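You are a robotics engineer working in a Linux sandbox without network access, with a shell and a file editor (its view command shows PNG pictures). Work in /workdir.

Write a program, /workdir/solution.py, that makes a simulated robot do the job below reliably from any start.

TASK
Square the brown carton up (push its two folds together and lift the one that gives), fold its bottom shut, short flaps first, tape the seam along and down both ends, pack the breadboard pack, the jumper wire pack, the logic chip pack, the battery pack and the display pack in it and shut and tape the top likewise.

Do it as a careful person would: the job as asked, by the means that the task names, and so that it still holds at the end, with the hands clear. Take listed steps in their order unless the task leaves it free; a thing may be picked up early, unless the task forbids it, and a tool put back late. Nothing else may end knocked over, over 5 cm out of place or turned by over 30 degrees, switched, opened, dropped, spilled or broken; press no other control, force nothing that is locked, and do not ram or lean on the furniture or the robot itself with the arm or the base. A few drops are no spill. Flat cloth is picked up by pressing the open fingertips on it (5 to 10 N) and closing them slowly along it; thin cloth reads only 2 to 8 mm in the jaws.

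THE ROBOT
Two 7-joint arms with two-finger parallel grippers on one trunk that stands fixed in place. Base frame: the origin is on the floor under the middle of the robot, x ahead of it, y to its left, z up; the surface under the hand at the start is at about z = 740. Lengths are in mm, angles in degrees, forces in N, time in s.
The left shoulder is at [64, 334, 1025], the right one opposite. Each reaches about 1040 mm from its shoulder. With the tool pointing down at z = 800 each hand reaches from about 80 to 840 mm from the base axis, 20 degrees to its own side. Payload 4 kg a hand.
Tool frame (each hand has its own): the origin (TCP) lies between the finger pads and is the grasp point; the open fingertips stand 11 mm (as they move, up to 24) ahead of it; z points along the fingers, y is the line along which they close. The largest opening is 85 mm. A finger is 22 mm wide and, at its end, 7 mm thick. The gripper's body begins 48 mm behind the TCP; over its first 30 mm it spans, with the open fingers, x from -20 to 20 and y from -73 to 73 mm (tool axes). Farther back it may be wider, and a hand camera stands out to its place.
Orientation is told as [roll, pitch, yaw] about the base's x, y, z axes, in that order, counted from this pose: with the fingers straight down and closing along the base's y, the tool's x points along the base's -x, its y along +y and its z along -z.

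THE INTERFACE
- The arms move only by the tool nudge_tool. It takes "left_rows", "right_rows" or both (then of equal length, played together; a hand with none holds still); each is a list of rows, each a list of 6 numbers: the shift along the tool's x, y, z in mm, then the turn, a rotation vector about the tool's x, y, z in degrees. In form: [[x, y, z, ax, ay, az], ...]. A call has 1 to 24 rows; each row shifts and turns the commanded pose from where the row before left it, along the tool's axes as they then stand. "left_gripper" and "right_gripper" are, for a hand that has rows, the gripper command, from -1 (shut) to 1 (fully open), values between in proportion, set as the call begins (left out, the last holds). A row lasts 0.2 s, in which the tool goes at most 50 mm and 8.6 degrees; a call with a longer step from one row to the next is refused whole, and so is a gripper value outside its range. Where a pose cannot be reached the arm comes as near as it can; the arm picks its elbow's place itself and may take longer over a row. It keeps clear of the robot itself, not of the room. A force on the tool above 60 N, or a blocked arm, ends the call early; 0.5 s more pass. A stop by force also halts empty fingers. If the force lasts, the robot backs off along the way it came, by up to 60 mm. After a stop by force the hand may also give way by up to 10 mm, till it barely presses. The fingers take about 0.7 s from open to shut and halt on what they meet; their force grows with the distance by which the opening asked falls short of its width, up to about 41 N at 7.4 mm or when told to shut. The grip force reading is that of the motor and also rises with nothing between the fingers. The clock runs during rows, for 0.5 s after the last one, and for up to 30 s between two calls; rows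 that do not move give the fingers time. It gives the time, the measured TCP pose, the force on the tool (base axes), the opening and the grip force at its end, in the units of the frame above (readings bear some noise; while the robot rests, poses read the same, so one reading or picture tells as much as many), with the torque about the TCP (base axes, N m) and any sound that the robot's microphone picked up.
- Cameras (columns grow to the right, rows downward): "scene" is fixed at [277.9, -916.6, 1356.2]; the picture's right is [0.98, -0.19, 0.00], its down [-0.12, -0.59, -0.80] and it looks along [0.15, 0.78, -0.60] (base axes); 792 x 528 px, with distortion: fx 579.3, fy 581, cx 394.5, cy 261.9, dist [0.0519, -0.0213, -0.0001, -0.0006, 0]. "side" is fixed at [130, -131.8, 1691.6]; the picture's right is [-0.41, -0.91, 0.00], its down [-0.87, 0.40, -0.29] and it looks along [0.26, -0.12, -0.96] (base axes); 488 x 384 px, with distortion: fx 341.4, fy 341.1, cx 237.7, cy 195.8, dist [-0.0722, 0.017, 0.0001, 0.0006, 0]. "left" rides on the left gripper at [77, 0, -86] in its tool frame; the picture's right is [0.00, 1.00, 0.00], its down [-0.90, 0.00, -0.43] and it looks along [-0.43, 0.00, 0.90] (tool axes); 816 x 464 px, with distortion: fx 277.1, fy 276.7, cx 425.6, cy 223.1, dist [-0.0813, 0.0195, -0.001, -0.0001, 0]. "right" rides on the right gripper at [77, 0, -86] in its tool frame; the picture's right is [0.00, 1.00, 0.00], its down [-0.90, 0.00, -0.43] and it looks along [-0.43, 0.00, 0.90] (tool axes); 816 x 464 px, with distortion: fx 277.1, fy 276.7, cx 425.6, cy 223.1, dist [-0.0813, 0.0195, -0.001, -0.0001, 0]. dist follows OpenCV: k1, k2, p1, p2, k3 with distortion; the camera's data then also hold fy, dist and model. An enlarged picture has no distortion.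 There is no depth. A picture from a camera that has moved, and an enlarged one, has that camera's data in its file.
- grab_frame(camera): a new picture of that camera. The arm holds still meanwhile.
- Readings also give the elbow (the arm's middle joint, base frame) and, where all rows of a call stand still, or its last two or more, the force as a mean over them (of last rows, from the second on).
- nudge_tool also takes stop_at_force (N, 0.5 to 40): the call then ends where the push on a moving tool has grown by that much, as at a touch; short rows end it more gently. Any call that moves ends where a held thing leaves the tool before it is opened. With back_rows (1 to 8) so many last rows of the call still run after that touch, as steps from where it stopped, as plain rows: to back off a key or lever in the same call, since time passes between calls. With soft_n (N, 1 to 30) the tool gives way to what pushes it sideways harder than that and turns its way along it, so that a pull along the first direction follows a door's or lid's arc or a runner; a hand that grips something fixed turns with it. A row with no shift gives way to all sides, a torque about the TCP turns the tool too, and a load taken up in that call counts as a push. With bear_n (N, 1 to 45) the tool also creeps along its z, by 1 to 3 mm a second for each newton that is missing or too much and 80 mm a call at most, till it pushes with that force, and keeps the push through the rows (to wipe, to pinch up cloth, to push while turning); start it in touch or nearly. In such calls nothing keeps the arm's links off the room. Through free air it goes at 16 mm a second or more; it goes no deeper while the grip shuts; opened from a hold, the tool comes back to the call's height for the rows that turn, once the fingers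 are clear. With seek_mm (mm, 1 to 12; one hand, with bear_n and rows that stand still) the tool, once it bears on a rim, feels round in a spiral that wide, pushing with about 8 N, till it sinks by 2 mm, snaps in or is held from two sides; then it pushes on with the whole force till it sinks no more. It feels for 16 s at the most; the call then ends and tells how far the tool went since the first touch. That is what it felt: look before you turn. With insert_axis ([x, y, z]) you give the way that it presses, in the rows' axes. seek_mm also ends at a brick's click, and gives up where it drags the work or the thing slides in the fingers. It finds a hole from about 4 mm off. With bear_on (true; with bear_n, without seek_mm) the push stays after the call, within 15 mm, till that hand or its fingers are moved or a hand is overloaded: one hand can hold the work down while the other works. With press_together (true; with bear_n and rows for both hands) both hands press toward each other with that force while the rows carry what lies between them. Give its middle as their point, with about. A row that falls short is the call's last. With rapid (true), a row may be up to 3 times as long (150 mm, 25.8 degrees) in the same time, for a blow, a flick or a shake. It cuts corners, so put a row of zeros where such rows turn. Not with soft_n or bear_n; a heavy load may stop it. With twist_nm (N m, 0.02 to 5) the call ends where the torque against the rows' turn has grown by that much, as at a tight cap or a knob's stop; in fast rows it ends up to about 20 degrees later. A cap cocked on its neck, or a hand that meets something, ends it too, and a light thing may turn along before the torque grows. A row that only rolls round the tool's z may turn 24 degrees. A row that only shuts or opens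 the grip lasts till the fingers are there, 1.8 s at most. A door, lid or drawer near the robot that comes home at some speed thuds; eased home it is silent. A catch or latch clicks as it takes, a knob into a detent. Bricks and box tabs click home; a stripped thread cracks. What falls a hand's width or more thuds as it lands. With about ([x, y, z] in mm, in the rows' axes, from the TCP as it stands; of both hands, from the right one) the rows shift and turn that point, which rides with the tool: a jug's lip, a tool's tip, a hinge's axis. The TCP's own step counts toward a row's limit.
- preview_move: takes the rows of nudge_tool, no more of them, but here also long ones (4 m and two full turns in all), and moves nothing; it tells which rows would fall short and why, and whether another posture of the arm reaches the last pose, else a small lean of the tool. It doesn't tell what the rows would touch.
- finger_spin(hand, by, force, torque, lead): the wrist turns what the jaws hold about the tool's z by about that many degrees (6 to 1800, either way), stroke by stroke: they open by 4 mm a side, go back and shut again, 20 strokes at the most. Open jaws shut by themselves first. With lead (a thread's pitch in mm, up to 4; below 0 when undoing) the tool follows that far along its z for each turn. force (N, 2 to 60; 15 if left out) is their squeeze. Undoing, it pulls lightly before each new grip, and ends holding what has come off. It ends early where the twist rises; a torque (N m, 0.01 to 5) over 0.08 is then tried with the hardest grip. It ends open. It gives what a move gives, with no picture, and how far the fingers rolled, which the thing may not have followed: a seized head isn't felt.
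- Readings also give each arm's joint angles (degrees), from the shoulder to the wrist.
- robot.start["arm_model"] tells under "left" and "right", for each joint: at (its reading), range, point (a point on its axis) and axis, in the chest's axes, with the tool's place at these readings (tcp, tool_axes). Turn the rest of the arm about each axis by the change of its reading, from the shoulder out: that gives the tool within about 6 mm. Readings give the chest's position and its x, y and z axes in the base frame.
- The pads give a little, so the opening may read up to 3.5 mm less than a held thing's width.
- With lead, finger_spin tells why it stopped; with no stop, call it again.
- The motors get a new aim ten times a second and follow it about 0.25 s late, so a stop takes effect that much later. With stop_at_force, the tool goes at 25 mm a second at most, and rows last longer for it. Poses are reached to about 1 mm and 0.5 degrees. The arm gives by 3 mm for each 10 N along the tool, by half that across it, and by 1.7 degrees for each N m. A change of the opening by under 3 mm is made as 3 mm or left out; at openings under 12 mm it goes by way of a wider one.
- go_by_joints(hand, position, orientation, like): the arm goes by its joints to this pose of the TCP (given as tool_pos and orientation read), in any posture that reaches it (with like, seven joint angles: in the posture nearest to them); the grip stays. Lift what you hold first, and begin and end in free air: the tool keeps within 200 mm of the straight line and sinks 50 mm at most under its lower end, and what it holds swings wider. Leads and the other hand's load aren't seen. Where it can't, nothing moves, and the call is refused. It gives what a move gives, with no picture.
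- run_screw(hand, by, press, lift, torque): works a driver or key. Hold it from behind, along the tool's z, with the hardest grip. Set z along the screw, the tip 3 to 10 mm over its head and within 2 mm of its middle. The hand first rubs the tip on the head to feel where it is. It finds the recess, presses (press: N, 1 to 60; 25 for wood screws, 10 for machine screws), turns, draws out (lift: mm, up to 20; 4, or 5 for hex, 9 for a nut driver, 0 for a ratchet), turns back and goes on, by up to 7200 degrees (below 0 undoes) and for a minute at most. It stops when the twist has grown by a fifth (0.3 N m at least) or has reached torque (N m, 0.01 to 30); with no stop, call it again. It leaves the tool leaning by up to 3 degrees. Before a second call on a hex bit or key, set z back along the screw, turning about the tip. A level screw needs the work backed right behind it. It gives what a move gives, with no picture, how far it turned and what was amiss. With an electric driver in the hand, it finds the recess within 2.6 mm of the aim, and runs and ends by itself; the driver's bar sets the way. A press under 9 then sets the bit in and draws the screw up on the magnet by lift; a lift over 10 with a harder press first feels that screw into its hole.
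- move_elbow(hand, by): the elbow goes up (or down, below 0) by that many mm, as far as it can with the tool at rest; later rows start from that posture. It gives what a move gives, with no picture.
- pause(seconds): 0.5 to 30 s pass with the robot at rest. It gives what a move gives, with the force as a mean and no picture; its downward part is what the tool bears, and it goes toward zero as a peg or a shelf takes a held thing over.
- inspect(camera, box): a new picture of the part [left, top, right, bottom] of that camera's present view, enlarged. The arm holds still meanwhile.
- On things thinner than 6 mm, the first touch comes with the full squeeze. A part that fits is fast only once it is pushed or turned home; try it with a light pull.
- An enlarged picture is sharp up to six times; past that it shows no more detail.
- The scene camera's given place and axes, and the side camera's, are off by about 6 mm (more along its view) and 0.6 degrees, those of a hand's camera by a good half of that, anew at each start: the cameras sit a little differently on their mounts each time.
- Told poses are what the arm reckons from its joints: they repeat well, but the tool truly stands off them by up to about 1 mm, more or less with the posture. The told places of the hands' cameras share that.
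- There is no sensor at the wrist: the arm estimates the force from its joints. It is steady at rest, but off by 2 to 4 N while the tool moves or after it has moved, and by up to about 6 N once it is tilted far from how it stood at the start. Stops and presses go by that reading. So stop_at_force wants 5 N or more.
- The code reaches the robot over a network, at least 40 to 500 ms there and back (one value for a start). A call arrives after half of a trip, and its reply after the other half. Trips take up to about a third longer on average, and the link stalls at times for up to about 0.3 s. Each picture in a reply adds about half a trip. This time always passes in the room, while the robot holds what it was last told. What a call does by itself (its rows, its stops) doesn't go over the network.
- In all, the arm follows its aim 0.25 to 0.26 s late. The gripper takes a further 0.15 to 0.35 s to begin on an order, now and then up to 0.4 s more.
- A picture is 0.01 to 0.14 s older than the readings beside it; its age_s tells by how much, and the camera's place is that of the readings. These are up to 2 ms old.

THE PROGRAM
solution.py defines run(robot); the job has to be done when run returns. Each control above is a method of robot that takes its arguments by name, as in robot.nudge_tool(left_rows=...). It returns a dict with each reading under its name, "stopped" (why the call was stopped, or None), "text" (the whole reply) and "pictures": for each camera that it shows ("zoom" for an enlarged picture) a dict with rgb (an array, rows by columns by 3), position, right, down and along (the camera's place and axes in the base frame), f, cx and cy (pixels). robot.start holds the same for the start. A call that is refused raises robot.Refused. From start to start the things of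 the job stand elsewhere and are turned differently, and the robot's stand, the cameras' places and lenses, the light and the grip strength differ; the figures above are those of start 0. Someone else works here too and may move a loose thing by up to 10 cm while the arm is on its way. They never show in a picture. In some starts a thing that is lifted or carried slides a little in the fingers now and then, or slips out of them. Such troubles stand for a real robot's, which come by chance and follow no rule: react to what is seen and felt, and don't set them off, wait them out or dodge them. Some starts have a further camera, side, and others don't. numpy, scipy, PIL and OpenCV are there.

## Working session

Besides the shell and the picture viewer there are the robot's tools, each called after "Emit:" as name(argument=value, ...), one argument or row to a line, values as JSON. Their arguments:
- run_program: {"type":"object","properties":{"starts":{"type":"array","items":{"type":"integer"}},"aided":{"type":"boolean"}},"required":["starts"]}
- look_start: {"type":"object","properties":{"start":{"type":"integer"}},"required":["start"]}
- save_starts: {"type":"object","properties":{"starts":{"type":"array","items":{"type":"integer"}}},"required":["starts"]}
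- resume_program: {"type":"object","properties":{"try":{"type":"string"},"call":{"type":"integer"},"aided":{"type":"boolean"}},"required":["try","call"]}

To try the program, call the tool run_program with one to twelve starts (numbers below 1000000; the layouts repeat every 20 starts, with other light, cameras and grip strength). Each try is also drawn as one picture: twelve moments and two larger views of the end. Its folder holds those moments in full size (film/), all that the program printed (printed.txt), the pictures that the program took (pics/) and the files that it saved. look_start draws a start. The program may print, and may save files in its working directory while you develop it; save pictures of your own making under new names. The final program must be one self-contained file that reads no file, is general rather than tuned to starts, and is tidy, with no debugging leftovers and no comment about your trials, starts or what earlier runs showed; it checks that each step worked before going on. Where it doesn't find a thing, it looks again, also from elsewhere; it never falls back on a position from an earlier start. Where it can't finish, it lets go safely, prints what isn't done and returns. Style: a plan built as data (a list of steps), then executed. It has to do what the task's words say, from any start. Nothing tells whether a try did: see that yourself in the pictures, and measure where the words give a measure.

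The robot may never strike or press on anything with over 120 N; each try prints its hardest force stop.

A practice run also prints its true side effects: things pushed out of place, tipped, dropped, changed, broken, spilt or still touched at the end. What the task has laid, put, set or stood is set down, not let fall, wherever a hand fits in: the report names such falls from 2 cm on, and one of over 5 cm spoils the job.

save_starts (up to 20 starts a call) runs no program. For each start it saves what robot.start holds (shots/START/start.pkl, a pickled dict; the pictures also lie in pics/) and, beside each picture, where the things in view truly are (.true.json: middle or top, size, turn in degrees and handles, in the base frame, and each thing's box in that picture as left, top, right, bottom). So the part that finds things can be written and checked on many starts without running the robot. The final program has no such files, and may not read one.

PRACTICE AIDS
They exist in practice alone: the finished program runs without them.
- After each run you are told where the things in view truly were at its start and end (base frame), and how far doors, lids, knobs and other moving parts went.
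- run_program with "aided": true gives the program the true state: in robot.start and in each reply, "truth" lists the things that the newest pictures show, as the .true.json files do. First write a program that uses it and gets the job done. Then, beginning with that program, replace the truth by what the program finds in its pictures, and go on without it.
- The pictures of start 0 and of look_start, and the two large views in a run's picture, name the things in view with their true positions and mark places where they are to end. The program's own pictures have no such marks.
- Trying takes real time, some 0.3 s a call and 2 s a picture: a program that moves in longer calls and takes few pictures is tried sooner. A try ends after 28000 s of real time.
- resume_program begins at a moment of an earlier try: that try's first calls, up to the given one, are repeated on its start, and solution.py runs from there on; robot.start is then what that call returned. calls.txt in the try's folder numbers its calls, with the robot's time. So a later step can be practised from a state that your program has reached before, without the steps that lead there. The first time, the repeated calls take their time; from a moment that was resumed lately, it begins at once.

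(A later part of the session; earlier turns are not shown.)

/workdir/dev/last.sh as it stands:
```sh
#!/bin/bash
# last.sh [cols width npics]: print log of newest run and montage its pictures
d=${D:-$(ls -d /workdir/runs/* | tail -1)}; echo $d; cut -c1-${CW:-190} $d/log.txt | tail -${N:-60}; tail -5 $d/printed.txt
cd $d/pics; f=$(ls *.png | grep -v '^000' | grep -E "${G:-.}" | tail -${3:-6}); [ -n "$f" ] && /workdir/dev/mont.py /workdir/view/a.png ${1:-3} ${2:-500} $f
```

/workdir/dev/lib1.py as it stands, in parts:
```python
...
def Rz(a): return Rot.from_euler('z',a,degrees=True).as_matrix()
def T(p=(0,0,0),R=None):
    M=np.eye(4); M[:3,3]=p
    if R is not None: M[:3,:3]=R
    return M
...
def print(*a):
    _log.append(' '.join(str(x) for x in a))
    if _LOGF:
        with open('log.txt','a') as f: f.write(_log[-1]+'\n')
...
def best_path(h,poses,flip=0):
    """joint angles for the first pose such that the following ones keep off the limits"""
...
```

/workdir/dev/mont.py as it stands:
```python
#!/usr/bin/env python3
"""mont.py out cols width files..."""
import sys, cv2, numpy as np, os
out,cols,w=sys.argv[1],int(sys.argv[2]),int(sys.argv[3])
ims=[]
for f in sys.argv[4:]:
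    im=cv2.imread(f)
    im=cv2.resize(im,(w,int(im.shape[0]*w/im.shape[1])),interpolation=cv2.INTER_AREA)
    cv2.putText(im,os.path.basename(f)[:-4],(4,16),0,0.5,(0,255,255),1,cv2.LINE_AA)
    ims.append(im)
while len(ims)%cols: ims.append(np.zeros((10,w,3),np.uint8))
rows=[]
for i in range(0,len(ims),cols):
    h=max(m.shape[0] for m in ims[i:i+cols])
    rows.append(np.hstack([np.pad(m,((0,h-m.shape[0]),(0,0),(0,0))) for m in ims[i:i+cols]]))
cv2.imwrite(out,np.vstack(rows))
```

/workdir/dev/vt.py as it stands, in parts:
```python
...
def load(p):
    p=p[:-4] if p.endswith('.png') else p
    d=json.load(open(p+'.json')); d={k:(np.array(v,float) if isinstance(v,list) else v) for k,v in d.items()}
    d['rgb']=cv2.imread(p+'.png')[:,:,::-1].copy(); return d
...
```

```bash
cd /workdir; G=zoom dev/last.sh 2 500 2
```

```text
/workdir/runs/012_start17
at135 #4 t91 |r d(-0.0,-0.3,0.2) F(2.7,0.2,0.4) w44 | C(373,-92,742) y-84 t0 lw=43 rw=43
free #5 t94 |r d(-0.3,0.3,0.8) F(2.9,0.9,0.1) w44 | C(373,-92,742) y-84 t0 lw=43 rw=43
       C(373,-92,742) y-84 t0 bw=137 ltf=2 lw=43 rw=43
at135 #8 t104 |r d(-0.2,0.1,0.6) F(1.7,0.9,0.2) w44 | C(373,-92,742) y-84 t0 lw=43 rw=43
held #9 t125 |r d(-0.2,0.1,0.9) F(1.8,1.0,0.3) w44 | C(373,-92,742) y-84 t0 lw=43 rw=43
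free #10 t128 |r d(0.1,-0.1,1.4) F(1.9,1.2,0.6) w44 | C(373,-92,742) y-84 t0 lw=43 rw=43
       C(373,-92,742) y-84 t0 bw=137 ltf=2 lw=43 rw=43
at150 #13 t137 |r d(-0.2,-0.1,1.2) F(2.3,1.4,-0.6) w44 | C(372,-86,742) y-87 t0 lw=29 rw=29
free #14 t140 |r d(-0.1,0.4,0.5) F(2.3,1.6,-1.4) w44 | C(372,-86,742) y-87 t0 lw=41 rw=41
       C(372,-86,742) y-87 t0 bw=139 ltf=2 lw=41 rw=41
at165 #18 t151 |r d(-0.2,0.2,0.4) F(1.1,1.3,1.1) w44 | C(372,-82,742) y-88 t0 lw=15 rw=15
free #21 t156 |r d(-0.0,0.3,0.9) F(0.6,0.4,-0.6) w44 | C(371,-84,742) y-88 t0 lw=30 rw=30
       C(371,-84,742) y-88 t0 bw=150 lw=30 rw=30
       C(371,-84,742) y-88 t0 bw=150 lw=30 rw=30
```

View /workdir/view/a.png

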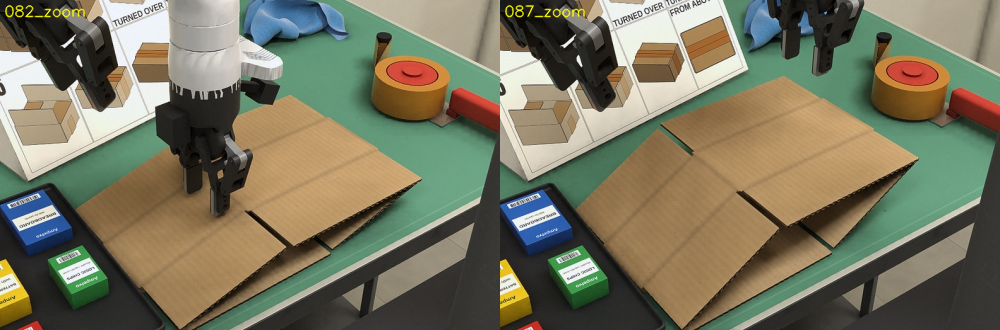

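```bash
cd /workdir && ls && cat dev/lib1.py
```

```text
dev
pics
py
runs
shots
solution.py
start0
view
import numpy as np, cv2, pickle, json
from scipy.spatial.transform import Rotation as Rot
np.set_printoptions(precision=1, suppress=True, linewidth=170)
R0 = np.diag([-1., 1., -1.])
def rpy2R(o): return Rot.from_euler('xyz', o, degrees=True).as_matrix() @ R0
def R2rpy(R): return Rot.from_matrix(R @ R0.T).as_euler('xyz', degrees=True)
def Rx(a): return Rot.from_euler('x',a,degrees=True).as_matrix()
def Ry(a): return Rot.from_euler('y',a,degrees=True).as_matrix()
def Rz(a): return Rot.from_euler('z',a,degrees=True).as_matrix()
def T(p=(0,0,0),R=None):
    M=np.eye(4); M[:3,3]=p
    if R is not None: M[:3,:3]=R
    return M
inv=np.linalg.inv
def tip_ahead(w):
    s=-0.087+w/114.3; return 11+57.15*(np.sqrt(1-s*s)-0.754)
def gcmd(w): return float(np.clip(w/42.5-1,-1,1))
def project(pic, P):
    P=np.atleast_2d(np.array(P,float))-pic['position']
    z=P@pic['along']; x=P@pic['right']/z; y=P@pic['down']/z
    if 'dist' in pic:
        k1,k2,p1,p2,k3=pic['dist']; r2=x*x+y*y; k=1+k1*r2+k2*r2*r2+k3*r2**3
        x,y=x*k+2*p1*x*y+p2*(r2+2*x*x), y*k+p1*(r2+2*y*y)+2*p2*x*y
    return np.stack([pic['f']*x+pic['cx'], pic.get('fy',pic['f'])*y+pic['cy']],1)
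def blend(A,B,t):
    rv=Rot.from_matrix(A[:3,:3].T@B[:3,:3]).as_rotvec()
    return T(A[:3,3]+(B[:3,3]-A[:3,3])*t, A[:3,:3]@Rot.from_rotvec(rv*t).as_matrix())
def row(A,B):
    D=inv(A)@B
    return [float(v) for v in list(D[:3,3])+list(Rot.from_matrix(D[:3,:3]).as_rotvec(degrees=True))]
HANDS=('left','right')
_log=[]
def print(*a):
    _log.append(' '.join(str(x) for x in a))
    if _LOGF:
        with open('log.txt','a') as f: f.write(_log[-1]+'\n')
_LOGF=True
def grip(beta,gx=-70): return T([gx,-19,0],Ry(-beta)@Rz(180)@R0)
def gun_at(roller,theta,psi):
    Rg=Rz(psi)@Rx(-theta)@np.array([[0,0,1],[0,1,0],[-1,0,0.]])
    return T(roller,Rg)@T([-141.5,51.5,0])
L1,L2,L3=421.,314.5,309.5
SH={'left':np.array([60,330,1025.]),'right':np.array([60,-330,1025.])}
SG={'left':np.array([-1,1,1,1,1,1,1]),'right':np.array([1,1,-1,1,-1,1,-1])}
LIM=np.array([[-175,175],[-126,126],[-175,175],[2,145],[-175,175],[-117,117],[-175,175.]])
RT={h:np.diag([-1.,-1,1]) for h in SH}
SW=np.radians(np.arange(-120,121,5.))
def wrap(a): return (a+180)%360-180
def sols(h,P):
    """array [swivel, flip(2), 7], elbow positions; None if out of reach"""
    W=P[:3,3]-L3*P[:3,2]; d=W-SH[h]; D=np.linalg.norm(d)
    c4=(D*D-L1*L1-L2*L2)/(2*L1*L2)
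    if abs(c4)>1: return None
    q4=np.degrees(np.arccos(c4)); n=d/D; up=np.array([0,0,1.])-n*n[2]; up/=np.linalg.norm(up); sd=np.cross(n,up)
    a=(L1*L1-L2*L2+D*D)/(2*D); r=np.sqrt(L1*L1-a*a)
    E=a*n+r*(np.cos(SW)[:,None]*up+np.sin(SW)[:,None]*sd); u=E/L1; f=(d-E)/L2
    y=np.cross(u,f); y/=np.linalg.norm(y,axis=1,keepdims=True)
    q1=np.arctan2(u[:,1],u[:,0]); q2=np.arccos(u[:,2]); y2=np.stack([-np.sin(q1),np.cos(q1),0*q1],1)
    q3=np.arctan2(np.sum(np.cross(y2,y)*u,1),np.sum(y2*y,1))
    R4=np.stack([np.cross(y,f),y,f],2); Mx=np.transpose(R4,(0,2,1))@(P[:3,:3]@RT[h].T)
    q6=np.arccos(np.clip(Mx[:,2,2],-1,1)); q5=np.arctan2(Mx[:,1,2],Mx[:,0,2]); q7=np.arctan2(Mx[:,2,1],-Mx[:,2,0])
    Q=np.degrees(np.stack([q1,q2,q3,0*q1+np.radians(q4),q5,q6,q7],1))
    Q2=Q.copy(); Q2[:,4]+=180; Q2[:,5]*=-1; Q2[:,6]+=180
    return wrap(np.stack([Q,Q2],1)*SG[h]),E+SH[h],W
def margin(h,P,flip=None,roll=True):
    s=sols(h,P)
    if s is None: return -99,None
    Q,E,W=s; m=np.minimum(Q-LIM[:,0],LIM[:,1]-Q)
    if not roll: m=m[:,:,:6]
    m=m.min(2); m=np.minimum(m,((E[:,2]-860)/5)[:,None])
    if flip is not None: m[:,1-flip]=-99
    i=np.unravel_index(m.argmax(),m.shape); return m[i],Q[i]
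def best_path(h,poses,flip=0):
    """joint angles for the first pose such that the following ones keep off the limits"""
    best=None
    for P in poses[::-1]:
        S=sols(h,P)
        if S is None: return -99,None
        Q,E,W=S; Q=Q[:,flip]; m=np.minimum(np.minimum(Q-LIM[:,0],LIM[:,1]-Q).min(1),(E[:,2]-860)/5)
        m=np.minimum(m,45)-np.abs(np.degrees(SW))*.08
        if best is not None:
            jump=np.abs(Q[:,None]-Qn[None]).max(2)
            m=np.minimum(m,np.where((jump<130)&(np.abs(SW[:,None]-SW[None])<.5),best[None],-99).max(1))
        best,Qn=m,Q
    i=best.argmax(); return best[i],Qn[i]
class Short(Exception): pass
class B:
    def __init__(s, robot):
        s.n=-1; s.rb=robot; s.r=robot.start; s.truth={}; s.static={}; s.eat(s.r)
        s.cmd={h:s.pose(h) for h in HANDS}
        for c in ('scene','side'):
            if c in robot.start.get('pictures',{}): s.static[c]=robot.start['pictures'][c]
    def eat(s,r):
        s.fresh=set(); s.n+=1
        for t in r.get('truth',[]) or []: s.truth[t['name']]=t; s.fresh.add(t['name'])
        if 'left_tool_pos' in r: s.r=r
        return r
    def pose(s,h): return T(s.r[h+'_tool_pos'],rpy2R(s.r[h+'_orientation']))
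    def F(s,h): return np.array(s.r[h+'_wrist_force'])
    def move(s, left=None, right=None, lw=None, rw=None, step=45., astep=8., hold=0, **kw):
        """left/right: pose or list of poses"""
        P={h:(list(p) if isinstance(p,list) else [p]) for h,p in (('left',left),('right',right)) if p is not None}
        W={'left':lw,'right':rw}
        for h in HANDS:
            if W[h] is not None and h not in P: P[h]=[s.cmd[h]]
        n=max(len(p) for p in P.values())
        for h in P: P[h]=[s.cmd[h]]+P[h]+[P[h][-1]]*(n-len(P[h]))
        seq={h:[s.cmd[h]] for h in P}
        for i in range(n):
            m=1
            for h in P:
                r=np.array(row(P[h][i],P[h][i+1])); m=max(m,int(np.ceil(max(np.linalg.norm(r[:3])/step,np.linalg.norm(r[3:])/astep)-1e-6)))
            for h in P: seq[h]+=[blend(P[h][i],P[h][i+1],(k+1)/m) for k in range(m)]
        for h in P: seq[h]+=[seq[h][-1]]*hold
        N=len(next(iter(seq.values())))-1
        for a in range(0,N,24):
            b=min(N,a+24); args={}
            for h in P:
                args[h+'_rows']=[row(seq[h][k],seq[h][k+1]) for k in range(a,b)]
                if W[h] is not None and a==0: args[h+'_gripper']=gcmd(W[h])
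            r=s.eat(s.rb.nudge_tool(**args,**kw))
            for h in P: s.cmd[h]=seq[h][b]
            s.extra()
            if 'out of reach' in r['text']:
                for h in P: s.cmd[h]=s.pose(h)
                raise Short()
            if r['stopped'] or 'bear_n' in kw or 'soft_n' in kw:
                for h in P: s.cmd[h]=s.pose(h)
                if r['stopped']: break
            for h in P:
                e=np.array(row(s.cmd[h],s.pose(h)))
                if np.linalg.norm(e[:3])>20 or np.linalg.norm(e[3:])>5: print('  OFF',h,e); 
        return s.r
    def extra(s):
        for l in s.r['text'].split('\n'):
            k=l.split(':')[0]
            if not any(k.endswith(x) for x in ('tool_pos','orientation','wrist_force','moment','opening','gripper_force','joint angles','elbow','chest position','chest axes','mean force','stops so far',"tool's z of")) and k!='t': print('  TXT',l[:260].replace("the force on the tool changed by as much as was asked; the commanded pose now lies on the row's line, as far along as the tool got",'touch'))
    def joints(s,h,P,like=None):
        a=dict(hand=h,position=[float(v) for v in P[:3,3]],orientation=[float(v) for v in R2rpy(P[:3,:3])])
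        if like is not None: a['like']=[float(v) for v in like]
        s.eat(s.rb.go_by_joints(**a)); s.extra(); s.cmd[h]=s.pose(h)
    def fly(s,h,poses,flip=0):
        poses=poses if isinstance(poses,list) else [poses]
        m,q=best_path(h,poses,flip); print('  fly',h,'margin %.0f'%m,np.round(q)); s.joints(h,poses[0],q); s.cmd[h]=s.pose(h)
    def pause(s,t): s.eat(s.rb.pause(seconds=t)); s.extra()
    def pic(s,c): return s.eat(s.rb.grab_frame(camera=c))['pictures'][c]
    def zoom(s,c,P,size):
        if c in HANDS: pic=s.pic(c)
        else:
            if c not in s.static: s.static[c]=s.pic(c)
            pic=s.static[c]
        u,v=project(pic,P)[0]; d=np.linalg.norm(np.array(P)-pic['position']); w=size/d*pic['f']/2
        H,W=pic['rgb'].shape[:2]; hh=w*H/W
        u=np.clip(u,min(w,W/2),max(W-w,W/2)); v=np.clip(v,min(hh,H/2),max(H-hh,H/2))
        return s.eat(s.rb.inspect(camera=c, box=[int(max(0,u-w)),int(max(0,v-hh)),int(min(W,u+w)),int(min(H,v+hh))]))['pictures']['zoom']
    def log(s,tag='',hands=HANDS,only=None):
        o='%s #%d t%.0f'%(tag,s.n,s.r['t'])
        for h in hands:
            o+=' |%s d%s F%s w%.0f'%(h[0],f1(s.pose(h)[:3,3]-s.cmd[h][:3,3]),f1(s.F(h)),s.r[h+'_opening'])
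        print(o+' | '+s.cs(only))
    def gun(s):
        t=s.truth.get('red tape gun') if 'red tape gun' in s.fresh else None
        print('      gun',t and (t['centre'],t['yaw'],t['tilt'],t['handles']),[ (n,s.truth[n]) for n in s.fresh if 'tape' in n and n!='red tape gun'])
    def carton(s): print('      ',s.cs())
    def cs(s,only=None):
        o=[]
        for n in sorted(s.fresh):
            t=s.truth[n]
            if n=='brown carton': o.append('C(%d,%d,%d) y%d t%d'%(*t['centre'],t['yaw'],t['tilt']))
            elif n.startswith('brown carton') and 'now' in t:
                k=''.join(w[0] for w in n.split()[2:])
                if abs(t['now'])>=1.5 and (only is None or k in only): o.append(k+'=%d'%round(t['now']))
        return ' '.join(o)
def f1(v): return '('+','.join('%.1f'%x for x in v)+')'
def tool(tip,R,w):
    """pose whose fingertip middle is at tip, for opening w"""
    R=R@R0; return T(np.array(tip,float)-R[:,2]*tip_ahead(w),R)

def run(robot):
    b=B(robot)
    try: main(b)
    except Short: print('SHORT'); b.pic('scene')
```

```bash
cd /workdir && cat dev/e7.py dev/e8.py dev/e9.py; cat dev/last.sh; ls tries 2>/dev/null
```

```text
def main(b):
    b.pic('scene')
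    C=T([382,-163,740],Rz(13)); mid=(C@[0,-50,60,1])[:3]
    w=44; W=('rw','lw'); R=['right']
    RL=Rx(0)@Rz(-90); RR=Rx(0)@Rz(90)
    b.move(left=C@tool([0,122,120],RL,w),right=C@tool([0,-274,120],RR,w),lw=w,rw=w); b.log('above')
    b.move(left=C@tool([0,122,1.5],RL,w),right=C@tool([0,-274,2],RR,w),step=30); b.log('down')
    b.zoom('left',(C@[-45,105,4,1])[:3],60); b.zoom('right',(C@[-45,-255,8,1])[:3],60)
    b.move(left=C@tool([0,117,1.5],RL,w),right=C@tool([0,-267,2],RR,w),step=5); b.log('near')
    for d in range(2,20,2):
        b.move(left=C@tool([0,117-d,1.5],RL,w),right=C@tool([0,-267+d,2],RR,w),step=5); b.log('push%d'%d,only=W)
        if b.truth['brown carton left wall']['now']>8 or b.r['stopped']: break
    b.zoom('scene',mid,600)
    b.pause(2); b.carton()
def main(b):
    C=T([382,-163,740],Rz(13)); mid=(C@[0,-50,60,1])[:3]
    w=44; W=('rw','lw'); R=['right']
    def Lp(d,tilt): return C@T([0,106-d,1.5+22*np.sin(np.radians(tilt))],Rx(-tilt))@T([0,11,0])@tool([0,0,0],Rz(-90),w)
    def Rp(a,d,low,tilt=0): return C@T([0,-105-151*np.cos(np.radians(a))+d,8+150*np.sin(np.radians(a-2))],Rx(tilt))@tool([0,-11,-low],Rz(90),w)
    b.cmd['left']=Lp(18,0); b.cmd['right']=Rp(2,18,6)
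    b.pic('scene')
    b.move(left=Lp(20,0),right=Rp(4,20,6),step=3); b.log('a4',only=W)
    for a,d in ((7,16),(12,10),(20,5),(30,3)):
        b.move(left=Lp(d,0),right=Rp(a,d,6),step=6); b.log('a%d'%a,only=W)
    b.move(left=Lp(2,30),right=Rp(45,2,10),step=8,astep=4); b.log('a45',only=W)
    b.move(right=[Rp(60,2,14),Rp(75,1,18),Rp(90,0,18)],step=12); b.log('a90',only=W)
    b.zoom('scene',mid,600)
    for a in (80,70,55): b.move(right=Rp(a,0,18),step=12); b.log('back%d'%a,only=W)
    b.pause(3); b.carton()
    b.move(left=Lp(2,50),right=Rp(70,0,18,25),step=12)
    b.move(right=[Rp(90,0,18,30),Rp(105,0,18,40),Rp(115,0,18,45)],step=12); b.log('a115',only=W)
    b.zoom('scene',mid,600)
    for a in (100,85,65): b.move(right=Rp(a,0,18,30),step=12); b.log('back%d'%a,only=W)
    b.pause(3); b.carton()
def frame(b):
    t=b.truth['brown carton']; return T([t['centre'][0],t['centre'][1],740],Rz(t['yaw']+90))
def ang(b):
    for n in ('left','right'):
        if 'brown carton %s wall'%n in b.fresh: return b.truth['brown carton %s wall'%n]['now']
    return 180-b.truth['brown carton back wall']['now']
def main(b):
    b.pic('scene'); w=44; W=('rw','lw'); R=['right']
    C=frame(b); mid=(C@[0,0,60,1])[:3]
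    b.move(left=[T([0,40,30])@b.cmd['left'],C@tool([0,230,260],Rx(-20)@Rz(-90),w)],right=T([0,-10,60])@b.cmd['right'])
    def top(C,a,dz,du=0): return C@tool([0,-85-150*np.cos(np.radians(a))+du,4.5+150*np.sin(np.radians(a))+dz],Rz(90),w)
    for goal,hold in ((135,0),(135,20),(150,0),(165,0)):
        C=frame(b); a0=ang(b)
        b.move(right=top(C,a0,20))
        path=[top(C,a,-2.5) for a in np.linspace(a0,120,6)]
        path+=[top(C,a,-1,150*(np.cos(np.radians(a))+.5)) for a in np.linspace(120,goal,4)[1:]]
        b.move(right=path,step=15); b.log('at%d'%goal,R,W)
        if hold: b.pause(hold); b.log('held',R,W)
        if goal==165: b.zoom('scene',mid,600)
        du=150*(np.cos(np.radians(goal))+.5)
        b.move(right=[top(C,a,0,du) for a in np.linspace(goal,goal*.55+12,5)[1:]]+[top(C,90,20,du)],step=20); b.log('free',R,W)
        b.pause(2); b.carton()
    b.pause(15); b.carton(); b.zoom('scene',mid,600)
#!/bin/bash
# last.sh [cols width npics]: print log of newest run and montage its pictures
d=${D:-$(ls -d /workdir/runs/* | tail -1)}; echo $d; cut -c1-${CW:-190} $d/log.txt | tail -${N:-60}; tail -5 $d/printed.txt
cd $d/pics; f=$(ls *.png | grep -v '^000' | grep -E "${G:-.}" | tail -${3:-6}); [ -n "$f" ] && /workdir/dev/mont.py /workdir/view/a.png ${1:-3} ${2:-500} $f
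```

```bash
cd /workdir && ls runs; ls runs/011_start17; cat runs/011_start17/log.txt | cut -c1-200; cat runs/012*/log.txt | cut -c1-200; cat shots/17/pics/000_scene.true.json | head -c 5000
```

```text
002_start0
003_start0
004_start4
005_start6
005_start7
006_start7
007_start7
008_start17
009_start17
010_start17
011_start17
012_start17
calls.txt
film
film.png
log.txt
pics
printed.txt
solution.py
a4 #2 t45 |l d(-1.9,17.5,0.4) F(-5.7,27.2,10.5) w45 |r d(4.7,-17.6,2.1) F(7.8,-26.3,-0.2) w44 | C(383,-163,742) y-77 t0 lw=5
a7 #3 t46 |l d(-1.0,13.8,0.3) F(-5.4,22.1,8.8) w45 |r d(3.9,-14.1,1.5) F(5.0,-21.5,-0.2) w44 | C(383,-163,742) y-77 t0 lw=8
a12 #4 t48 |l d(-0.0,8.5,0.3) F(-1.7,13.4,4.6) w44 |r d(2.3,-8.7,1.7) F(4.4,-13.3,0.0) w44 | C(383,-163,742) y-77 t0 lw=13
a20 #5 t50 |l d(0.8,4.2,0.2) F(0.1,6.6,1.7) w44 |r d(1.6,-4.3,0.9) F(2.4,-6.4,-1.1) w44 | C(383,-163,742) y-77 t0 lw=20
a30 #6 t52 |l d(1.0,3.2,0.0) F(0.7,4.6,0.7) w44 |r d(1.7,-3.2,-0.2) F(2.9,-5.4,0.3) w44 | C(383,-163,742) y-77 t0 lw=30
a45 #7 t54 |l d(1.1,2.5,-1.0) F(1.2,5.1,-3.5) w44 |r d(0.9,-3.1,1.0) F(1.4,-5.1,2.3) w44 | C(382,-161,747) y-77 t3 lw=47
a90 #8 t57 |l d(1.0,0.5,0.1) F(2.2,0.9,-3.5) w44 |r d(0.4,0.0,0.1) F(2.2,-1.7,0.0) w44 | C(382,-165,749) y-77 t3 lw=95
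back80 #11 t60 |l d(1.0,0.5,0.1) F(2.4,0.0,-2.9) w44 |r d(0.3,-0.9,-0.1) F(2.2,-0.2,-0.7) w44 | C(382,-165,749) y-77 t3 lw=84 rw=84
back70 #12 t62 |l d(1.0,0.5,0.2) F(2.3,0.0,-2.7) w44 |r d(0.3,-0.7,-0.3) F(1.9,-0.1,-0.1) w44 | C(382,-165,748) y-77 t3 lw=75 rw=75
back55 #13 t63 |l d(1.0,0.4,0.3) F(2.3,-0.4,-2.5) w44 |r d(0.0,-0.5,0.2) F(1.9,0.1,-1.1) w44 | C(382,-165,747) y-77 t3 lw=59 rw=59
       C(382,-164,747) y-77 t3 bw=121 lw=59 rw=59
a115 #16 t72 |l d(0.7,1.5,1.0) F(0.9,3.8,-2.8) w44 |r d(0.8,-0.8,0.2) F(1.9,-2.4,0.4) w44 | C(381,-167,754) y-77 t7 lw=129 rw=129
back100 #18 t75 |l d(0.7,0.2,0.2) F(1.9,0.2,-2.9) w44 |r d(0.6,-0.3,-0.2) F(0.1,-0.1,-0.8) w44 | C(381,-168,749) y-77 t4 lw=111 rw=111
back85 #19 t76 |l d(0.7,0.2,0.5) F(1.9,-0.1,-2.0) w44 |r d(-0.0,-0.6,-0.0) F(1.7,-0.1,-1.8) w44 | C(381,-171,742) y-77 t0 lw=92 rw=92
back65 #20 t78 |l d(0.6,0.3,0.4) F(1.8,-0.1,-2.0) w44 |r d(0.4,-0.8,-0.3) F(1.5,0.6,0.3) w44 | C(381,-170,742) y-77 t0 lw=71 rw=71
       C(381,-170,742) y-77 t0 bw=109 lw=71 rw=71
at135 #4 t91 |r d(-0.0,-0.3,0.2) F(2.7,0.2,0.4) w44 | C(373,-92,742) y-84 t0 lw=43 rw=43
free #5 t94 |r d(-0.3,0.3,0.8) F(2.9,0.9,0.1) w44 | C(373,-92,742) y-84 t0 lw=43 rw=43
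       C(373,-92,742) y-84 t0 bw=137 ltf=2 lw=43 rw=43
at135 #8 t104 |r d(-0.2,0.1,0.6) F(1.7,0.9,0.2) w44 | C(373,-92,742) y-84 t0 lw=43 rw=43
held #9 t125 |r d(-0.2,0.1,0.9) F(1.8,1.0,0.3) w44 | C(373,-92,742) y-84 t0 lw=43 rw=43
free #10 t128 |r d(0.1,-0.1,1.4) F(1.9,1.2,0.6) w44 | C(373,-92,742) y-84 t0 lw=43 rw=43
       C(373,-92,742) y-84 t0 bw=137 ltf=2 lw=43 rw=43
at150 #13 t137 |r d(-0.2,-0.1,1.2) F(2.3,1.4,-0.6) w44 | C(372,-86,742) y-87 t0 lw=29 rw=29
free #14 t140 |r d(-0.1,0.4,0.5) F(2.3,1.6,-1.4) w44 | C(372,-86,742) y-87 t0 lw=41 rw=41
       C(372,-86,742) y-87 t0 bw=139 ltf=2 lw=41 rw=41
at165 #18 t151 |r d(-0.2,0.2,0.4) F(1.1,1.3,1.1) w44 | C(372,-82,742) y-88 t0 lw=15 rw=15
free #21 t156 |r d(-0.0,0.3,0.9) F(0.6,0.4,-0.6) w44 | C(371,-84,742) y-88 t0 lw=30 rw=30
       C(371,-84,742) y-88 t0 bw=150 lw=30 rw=30
       C(371,-84,742) y-88 t0 bw=150 lw=30 rw=30
{"time_s": 0.0, "things": [{"name": "brown carton", "centre": [382.0, -163.0, 742.0], "size": [210.0, 91.0, 4.0], "yaw": -77.0, "tilt": 0, "foot_top_z": [740.0, 743.0], "box": [345, 306, 479, 371]}, {"name": "breadboard pack", "centre": [479.0, 35.0, 753.0], "size": [56.0, 86.0, 18.0], "yaw": 83.0, "tilt": 0, "foot_top_z": [744.0, 762.0], "box": [226, 291, 290, 353]}, {"name": "brown carton inside", "top": [344.0, -172.0, 818.0], "size": [198.0, 138.0], "yaw": -77.0}, {"name": "jumper wire pack", "centre": [499.0, 118.0, 758.0], "size": [44.0, 76.0, 28.0], "yaw": 83.0, "tilt": 0, "foot_top_z": [744.0, 772.0], "box": [161, 303, 215, 366]}, {"name": "logic chip pack", "centre": [365.0, 47.0, 756.0], "size": [42.0, 62.0, 24.0], "yaw": 83.0, "tilt": 0, "foot_top_z": [744.0, 768.0], "box": [263, 346, 318, 406]}, {"name": "battery pack", "centre": [397.0, 128.0, 757.0], "size": [50.0, 66.0, 26.0], "yaw":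 83.0, "tilt": 0, "foot_top_z": [744.0, 770.0], "box": [182, 354, 245, 422]}, {"name": "display pack", "centre": [306.0, 138.0, 755.0], "size": [40.0, 52.0, 22.0], "yaw": 83.0, "tilt": 0, "foot_top_z": [744.0, 766.0], "box": [210, 414, 264, 477]}, {"name": "brown carton back wall", "centre": [417.0, -309.0, 751.0], "moves": "turns", "axis": [-0.97, -0.23, 0.0], "pivot": [441.0, -411.0, 749.0], "now": 178.0, "shut_open": [90.0, 0.0], "box": [422, 218, 561, 307]}, {"name": "brown carton back top flap", "centre": [498.0, -289.0, 751.0], "handles": [[527.0, -282.0, 751.0]], "moves": "turns", "axis": [-0.23, 0.97, 0.0], "pivot": [461.0, -298.0, 751.0], "now": 0.0, "shut_open": [90.0, 0.0], "box": [385, 203, 508, 276]}, {"name": "brown carton back bottom flap", "centre": [335.0, -328.0, 751.0], "handles": [[314.0, -368.0, 751.0]], "moves": "turns", "axis": [0.23, -0.97, 0.0], "pivot": [372.0, -319.0, 751.0], "now": 0.0, "shut_open": [90.0, 0.0], "box": [477, 241, 605, 331]}, {"name": "red tape gun", "centre": [405.0, -512.0, 769.0], "size": [307.0, 125.0, 58.0], "yaw": 7.0, "tilt": 0, "foot_top_z": [740.0, 798.0], "handles": [[314.0, -540.0, 769.0]], "box": [540, 150, 671, 246]}, {"name": "brown carton front top flap", "centre": [464.0, -144.0, 742.0], "handles": [[493.0, -137.0, 742.0]], "moves": "turns", "axis": [0.23, -0.97, 0.0], "pivot": [426.0, -152.0, 742.0], "now": 0.0, "shut_open": [90.0, 0.0], "box": [308, 259, 422, 334]}, {"name": "black goods tray", "centre": [405.0, 84.0, 746.0], "size": [180.0, 290.0, 12.0], "yaw": 83.0, "tilt": 0, "foot_top_z": [740.0, 752.0], "box": [143, 285, 366, 498]}, {"name": "brown carton left wall", "centre": [375.0, -134.0, 748.0], "moves": "turns", "axis": [-0.97, -0.23, 0.0], "pivot": [392.0, -207.0, 749.0], "now": 2.0, "shut_open": [90.0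, 0.0], "box": [348, 278, 473, 367]}, {"name": "brown carton left top flap", "centre": [453.0, -115.0, 748.0], "handles": [[482.0, -108.0, 748.0]], "moves": "turns", "axis": [-0.23, 0.97, -0.03], "pivot": [416.0, -124.0, 748.0], "now": 0.0, "shut_open": [90.0, 0.0], "box": [310, 258, 424, 332]}, {"name": "brown carton front bottom flap", "centre": [301.0, -182.0, 742.0], "handles": [[264.0, -156.0, 742.0]], "moves": "turns", "axis": [-0.23, 0.97, 0.0], "pivot": [338.0, -174.0, 742.0], "now": 0.0, "shut_open": [90.0, 0.0], "box": [402, 306, 548, 401]}]}
```

View /workdir/start0/pics/000_scene.png

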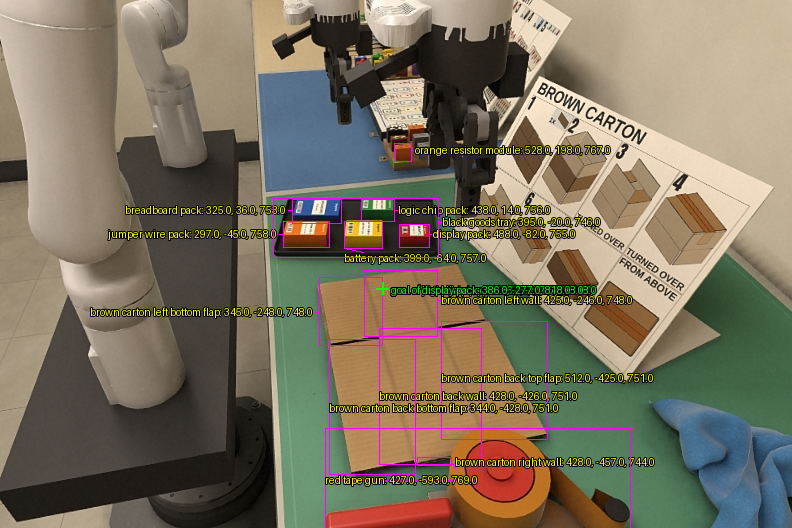

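```bash
cd /workdir && cat > dev/ik3.py <<'E'
import lib1
from lib1 import *
lib1._LOGF=False
import builtins; print=builtins.print
def clampT(side,tilt,az,camup=True):
    # side=+1 left, -1 right; az: direction of lean in (v,w) plane from up, + = away from robot
    t=np.radians(tilt); a=np.radians(az); n=np.array([0,side,0.]); l=np.array([np.sin(a),0,np.cos(a)])
    z=-(n*np.cos(t)+l*np.sin(t)); x=(l*np.cos(t)-n*np.sin(t))*(1 if camup else -1)
    return np.stack([x,np.cross(z,x),z],1)
for tilt in (30,40):
  for cam in (True,False):
    print('tilt',tilt,'camup',cam)
    for cx,cy,yaw in [(400,-240,0),(500,-240,0),(400,-350,0),(500,-350,0),(450,-300,20),(450,-300,-20),(450,-300,40)]:
        o=[]
        for h,side in (('left',1),('right',-1)):
            C=T([cx,cy,830],Rz(yaw))
            P=[C@T([0,side*120,0],clampT(side,tilt,az,cam)) for az in np.linspace(-45,45,7)]
            o.append('%s %4.0f %4.0f'%(h,best_path(h,P,0)[0],best_path(h,P,1)[0]))
        print('  ',cx,cy,yaw,*o)
E
./py dev/ik3.py; ./py -c "
import json,glob,numpy as np
for s in range(20):
    d={}
    for f in glob.glob('shots/%d/pics/*.true.json'%s):
        for t in json.load(open(f))['things']: d[t['name']]=t
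    g=lambda n:(str([int(v) for v in d[n]['centre'][:2]])+' %d'%d[n]['yaw']) if n in d else '-'
    c=d['brown carton']; a=np.radians(c['yaw']+90)
    print(s,'C',g('brown carton'),'mid',np.round(np.array(c['centre'][:2])+75*np.array([np.sin(a),-np.cos(a)])),'tray',g('black goods tray'),'gun',g('red tape gun'),[ (n,g(n)) for n in d if 'leaflet' in n or 'sheet' in n or 'card' in n])
"
```

```text
tilt 30 camup True
   400 -240 0 left    1   11 right   20   23
   500 -240 0 left    7   26 right   17   16
   400 -350 0 left    4   25 right   12   11
   500 -350 0 left    8   39 right   -1   -1
   450 -300 20 left    6   20 right   -8   -8
   450 -300 -20 left   29   29 right   13   19
   450 -300 40 left   10   20 right  -99  -99
tilt 30 camup False
   400 -240 0 left   11   11 right   26   15
   500 -240 0 left   26   15 right   17   11
   400 -350 0 left   12   18 right   12    6
   500 -350 0 left   25   19 right   -1   -1
   450 -300 20 left    6   20 right   -8   -8
   450 -300 -20 left   30   14 right   19   13
   450 -300 40 left   10   20 right  -99  -99
tilt 40 camup True
   400 -240 0 left    4   10 right   12   17
   500 -240 0 left   12   24 right   14   13
   400 -350 0 left    9   26 right   13   11
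   500 -350 0 left   13   38 right   -2   -2
   450 -300 20 left   22   24 right   -7   -7
   450 -300 -20 left   10   10 right    4   10
   450 -300 40 left   23   25 right  -99  -99
tilt 40 camup False
   400 -240 0 left    9   10 right   17   12
   500 -240 0 left   22   19 right   14    8
   400 -350 0 left    9   20 right   13    7
   500 -350 0 left   17   24 right   -2   -2
   450 -300 20 left   19   24 right   -7   -7
   450 -300 -20 left   10    6 right   10    4
   450 -300 40 left   23   24 right  -99  -99
0 C [425, -276] -89 mid [ 426. -351.] tray [395, -20] -102 gun [427, -593] -4 []
1 C [486, -227] -90 mid [ 486. -302.] tray - gun - []
2 C [473, -131] -85 mid [ 480. -206.] tray [491, 127] 95 gun - []
3 C [407, -173] -80 mid [ 420. -247.] tray [396, 64] 95 gun - []
4 C [404, -274] -85 mid [ 411. -349.] tray [492, 9] -172 gun [399, -632] 4 []
5 C [447, -223] -59 mid [ 486. -287.] tray [403, 93] 2 gun - [('carton leaflet', '[719, -111] -72')]
6 C [434, -194] -108 mid [ 411. -265.] tray [464, 87] -96 gun [523, -579] -5 []
7 C [386, -276] -84 mid [ 394. -351.] tray [410, 11] 170 gun [435, -593] 2 []
8 C [434, -113] -90 mid [ 434. -188.] tray - gun - [('carton leaflet', '[711, -78] -108')]
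9 C [478, -253] -87 mid [ 482. -328.] tray [508, 51] -7 gun - []
10 C [382, -174] -80 mid [ 395. -248.] tray [438, 112] -9 gun - [('carton leaflet', '[683, -153] -85')]
11 C [542, -270] -79 mid [ 556. -344.] tray - gun - []Traceback (most recent call last):
  File "<string>", line 8, in <module>
    c=d['brown carton']; a=np.radians(c['yaw']+90)
      ~^^^^^^^^^^^^^^^^
KeyError: 'brown carton'
```

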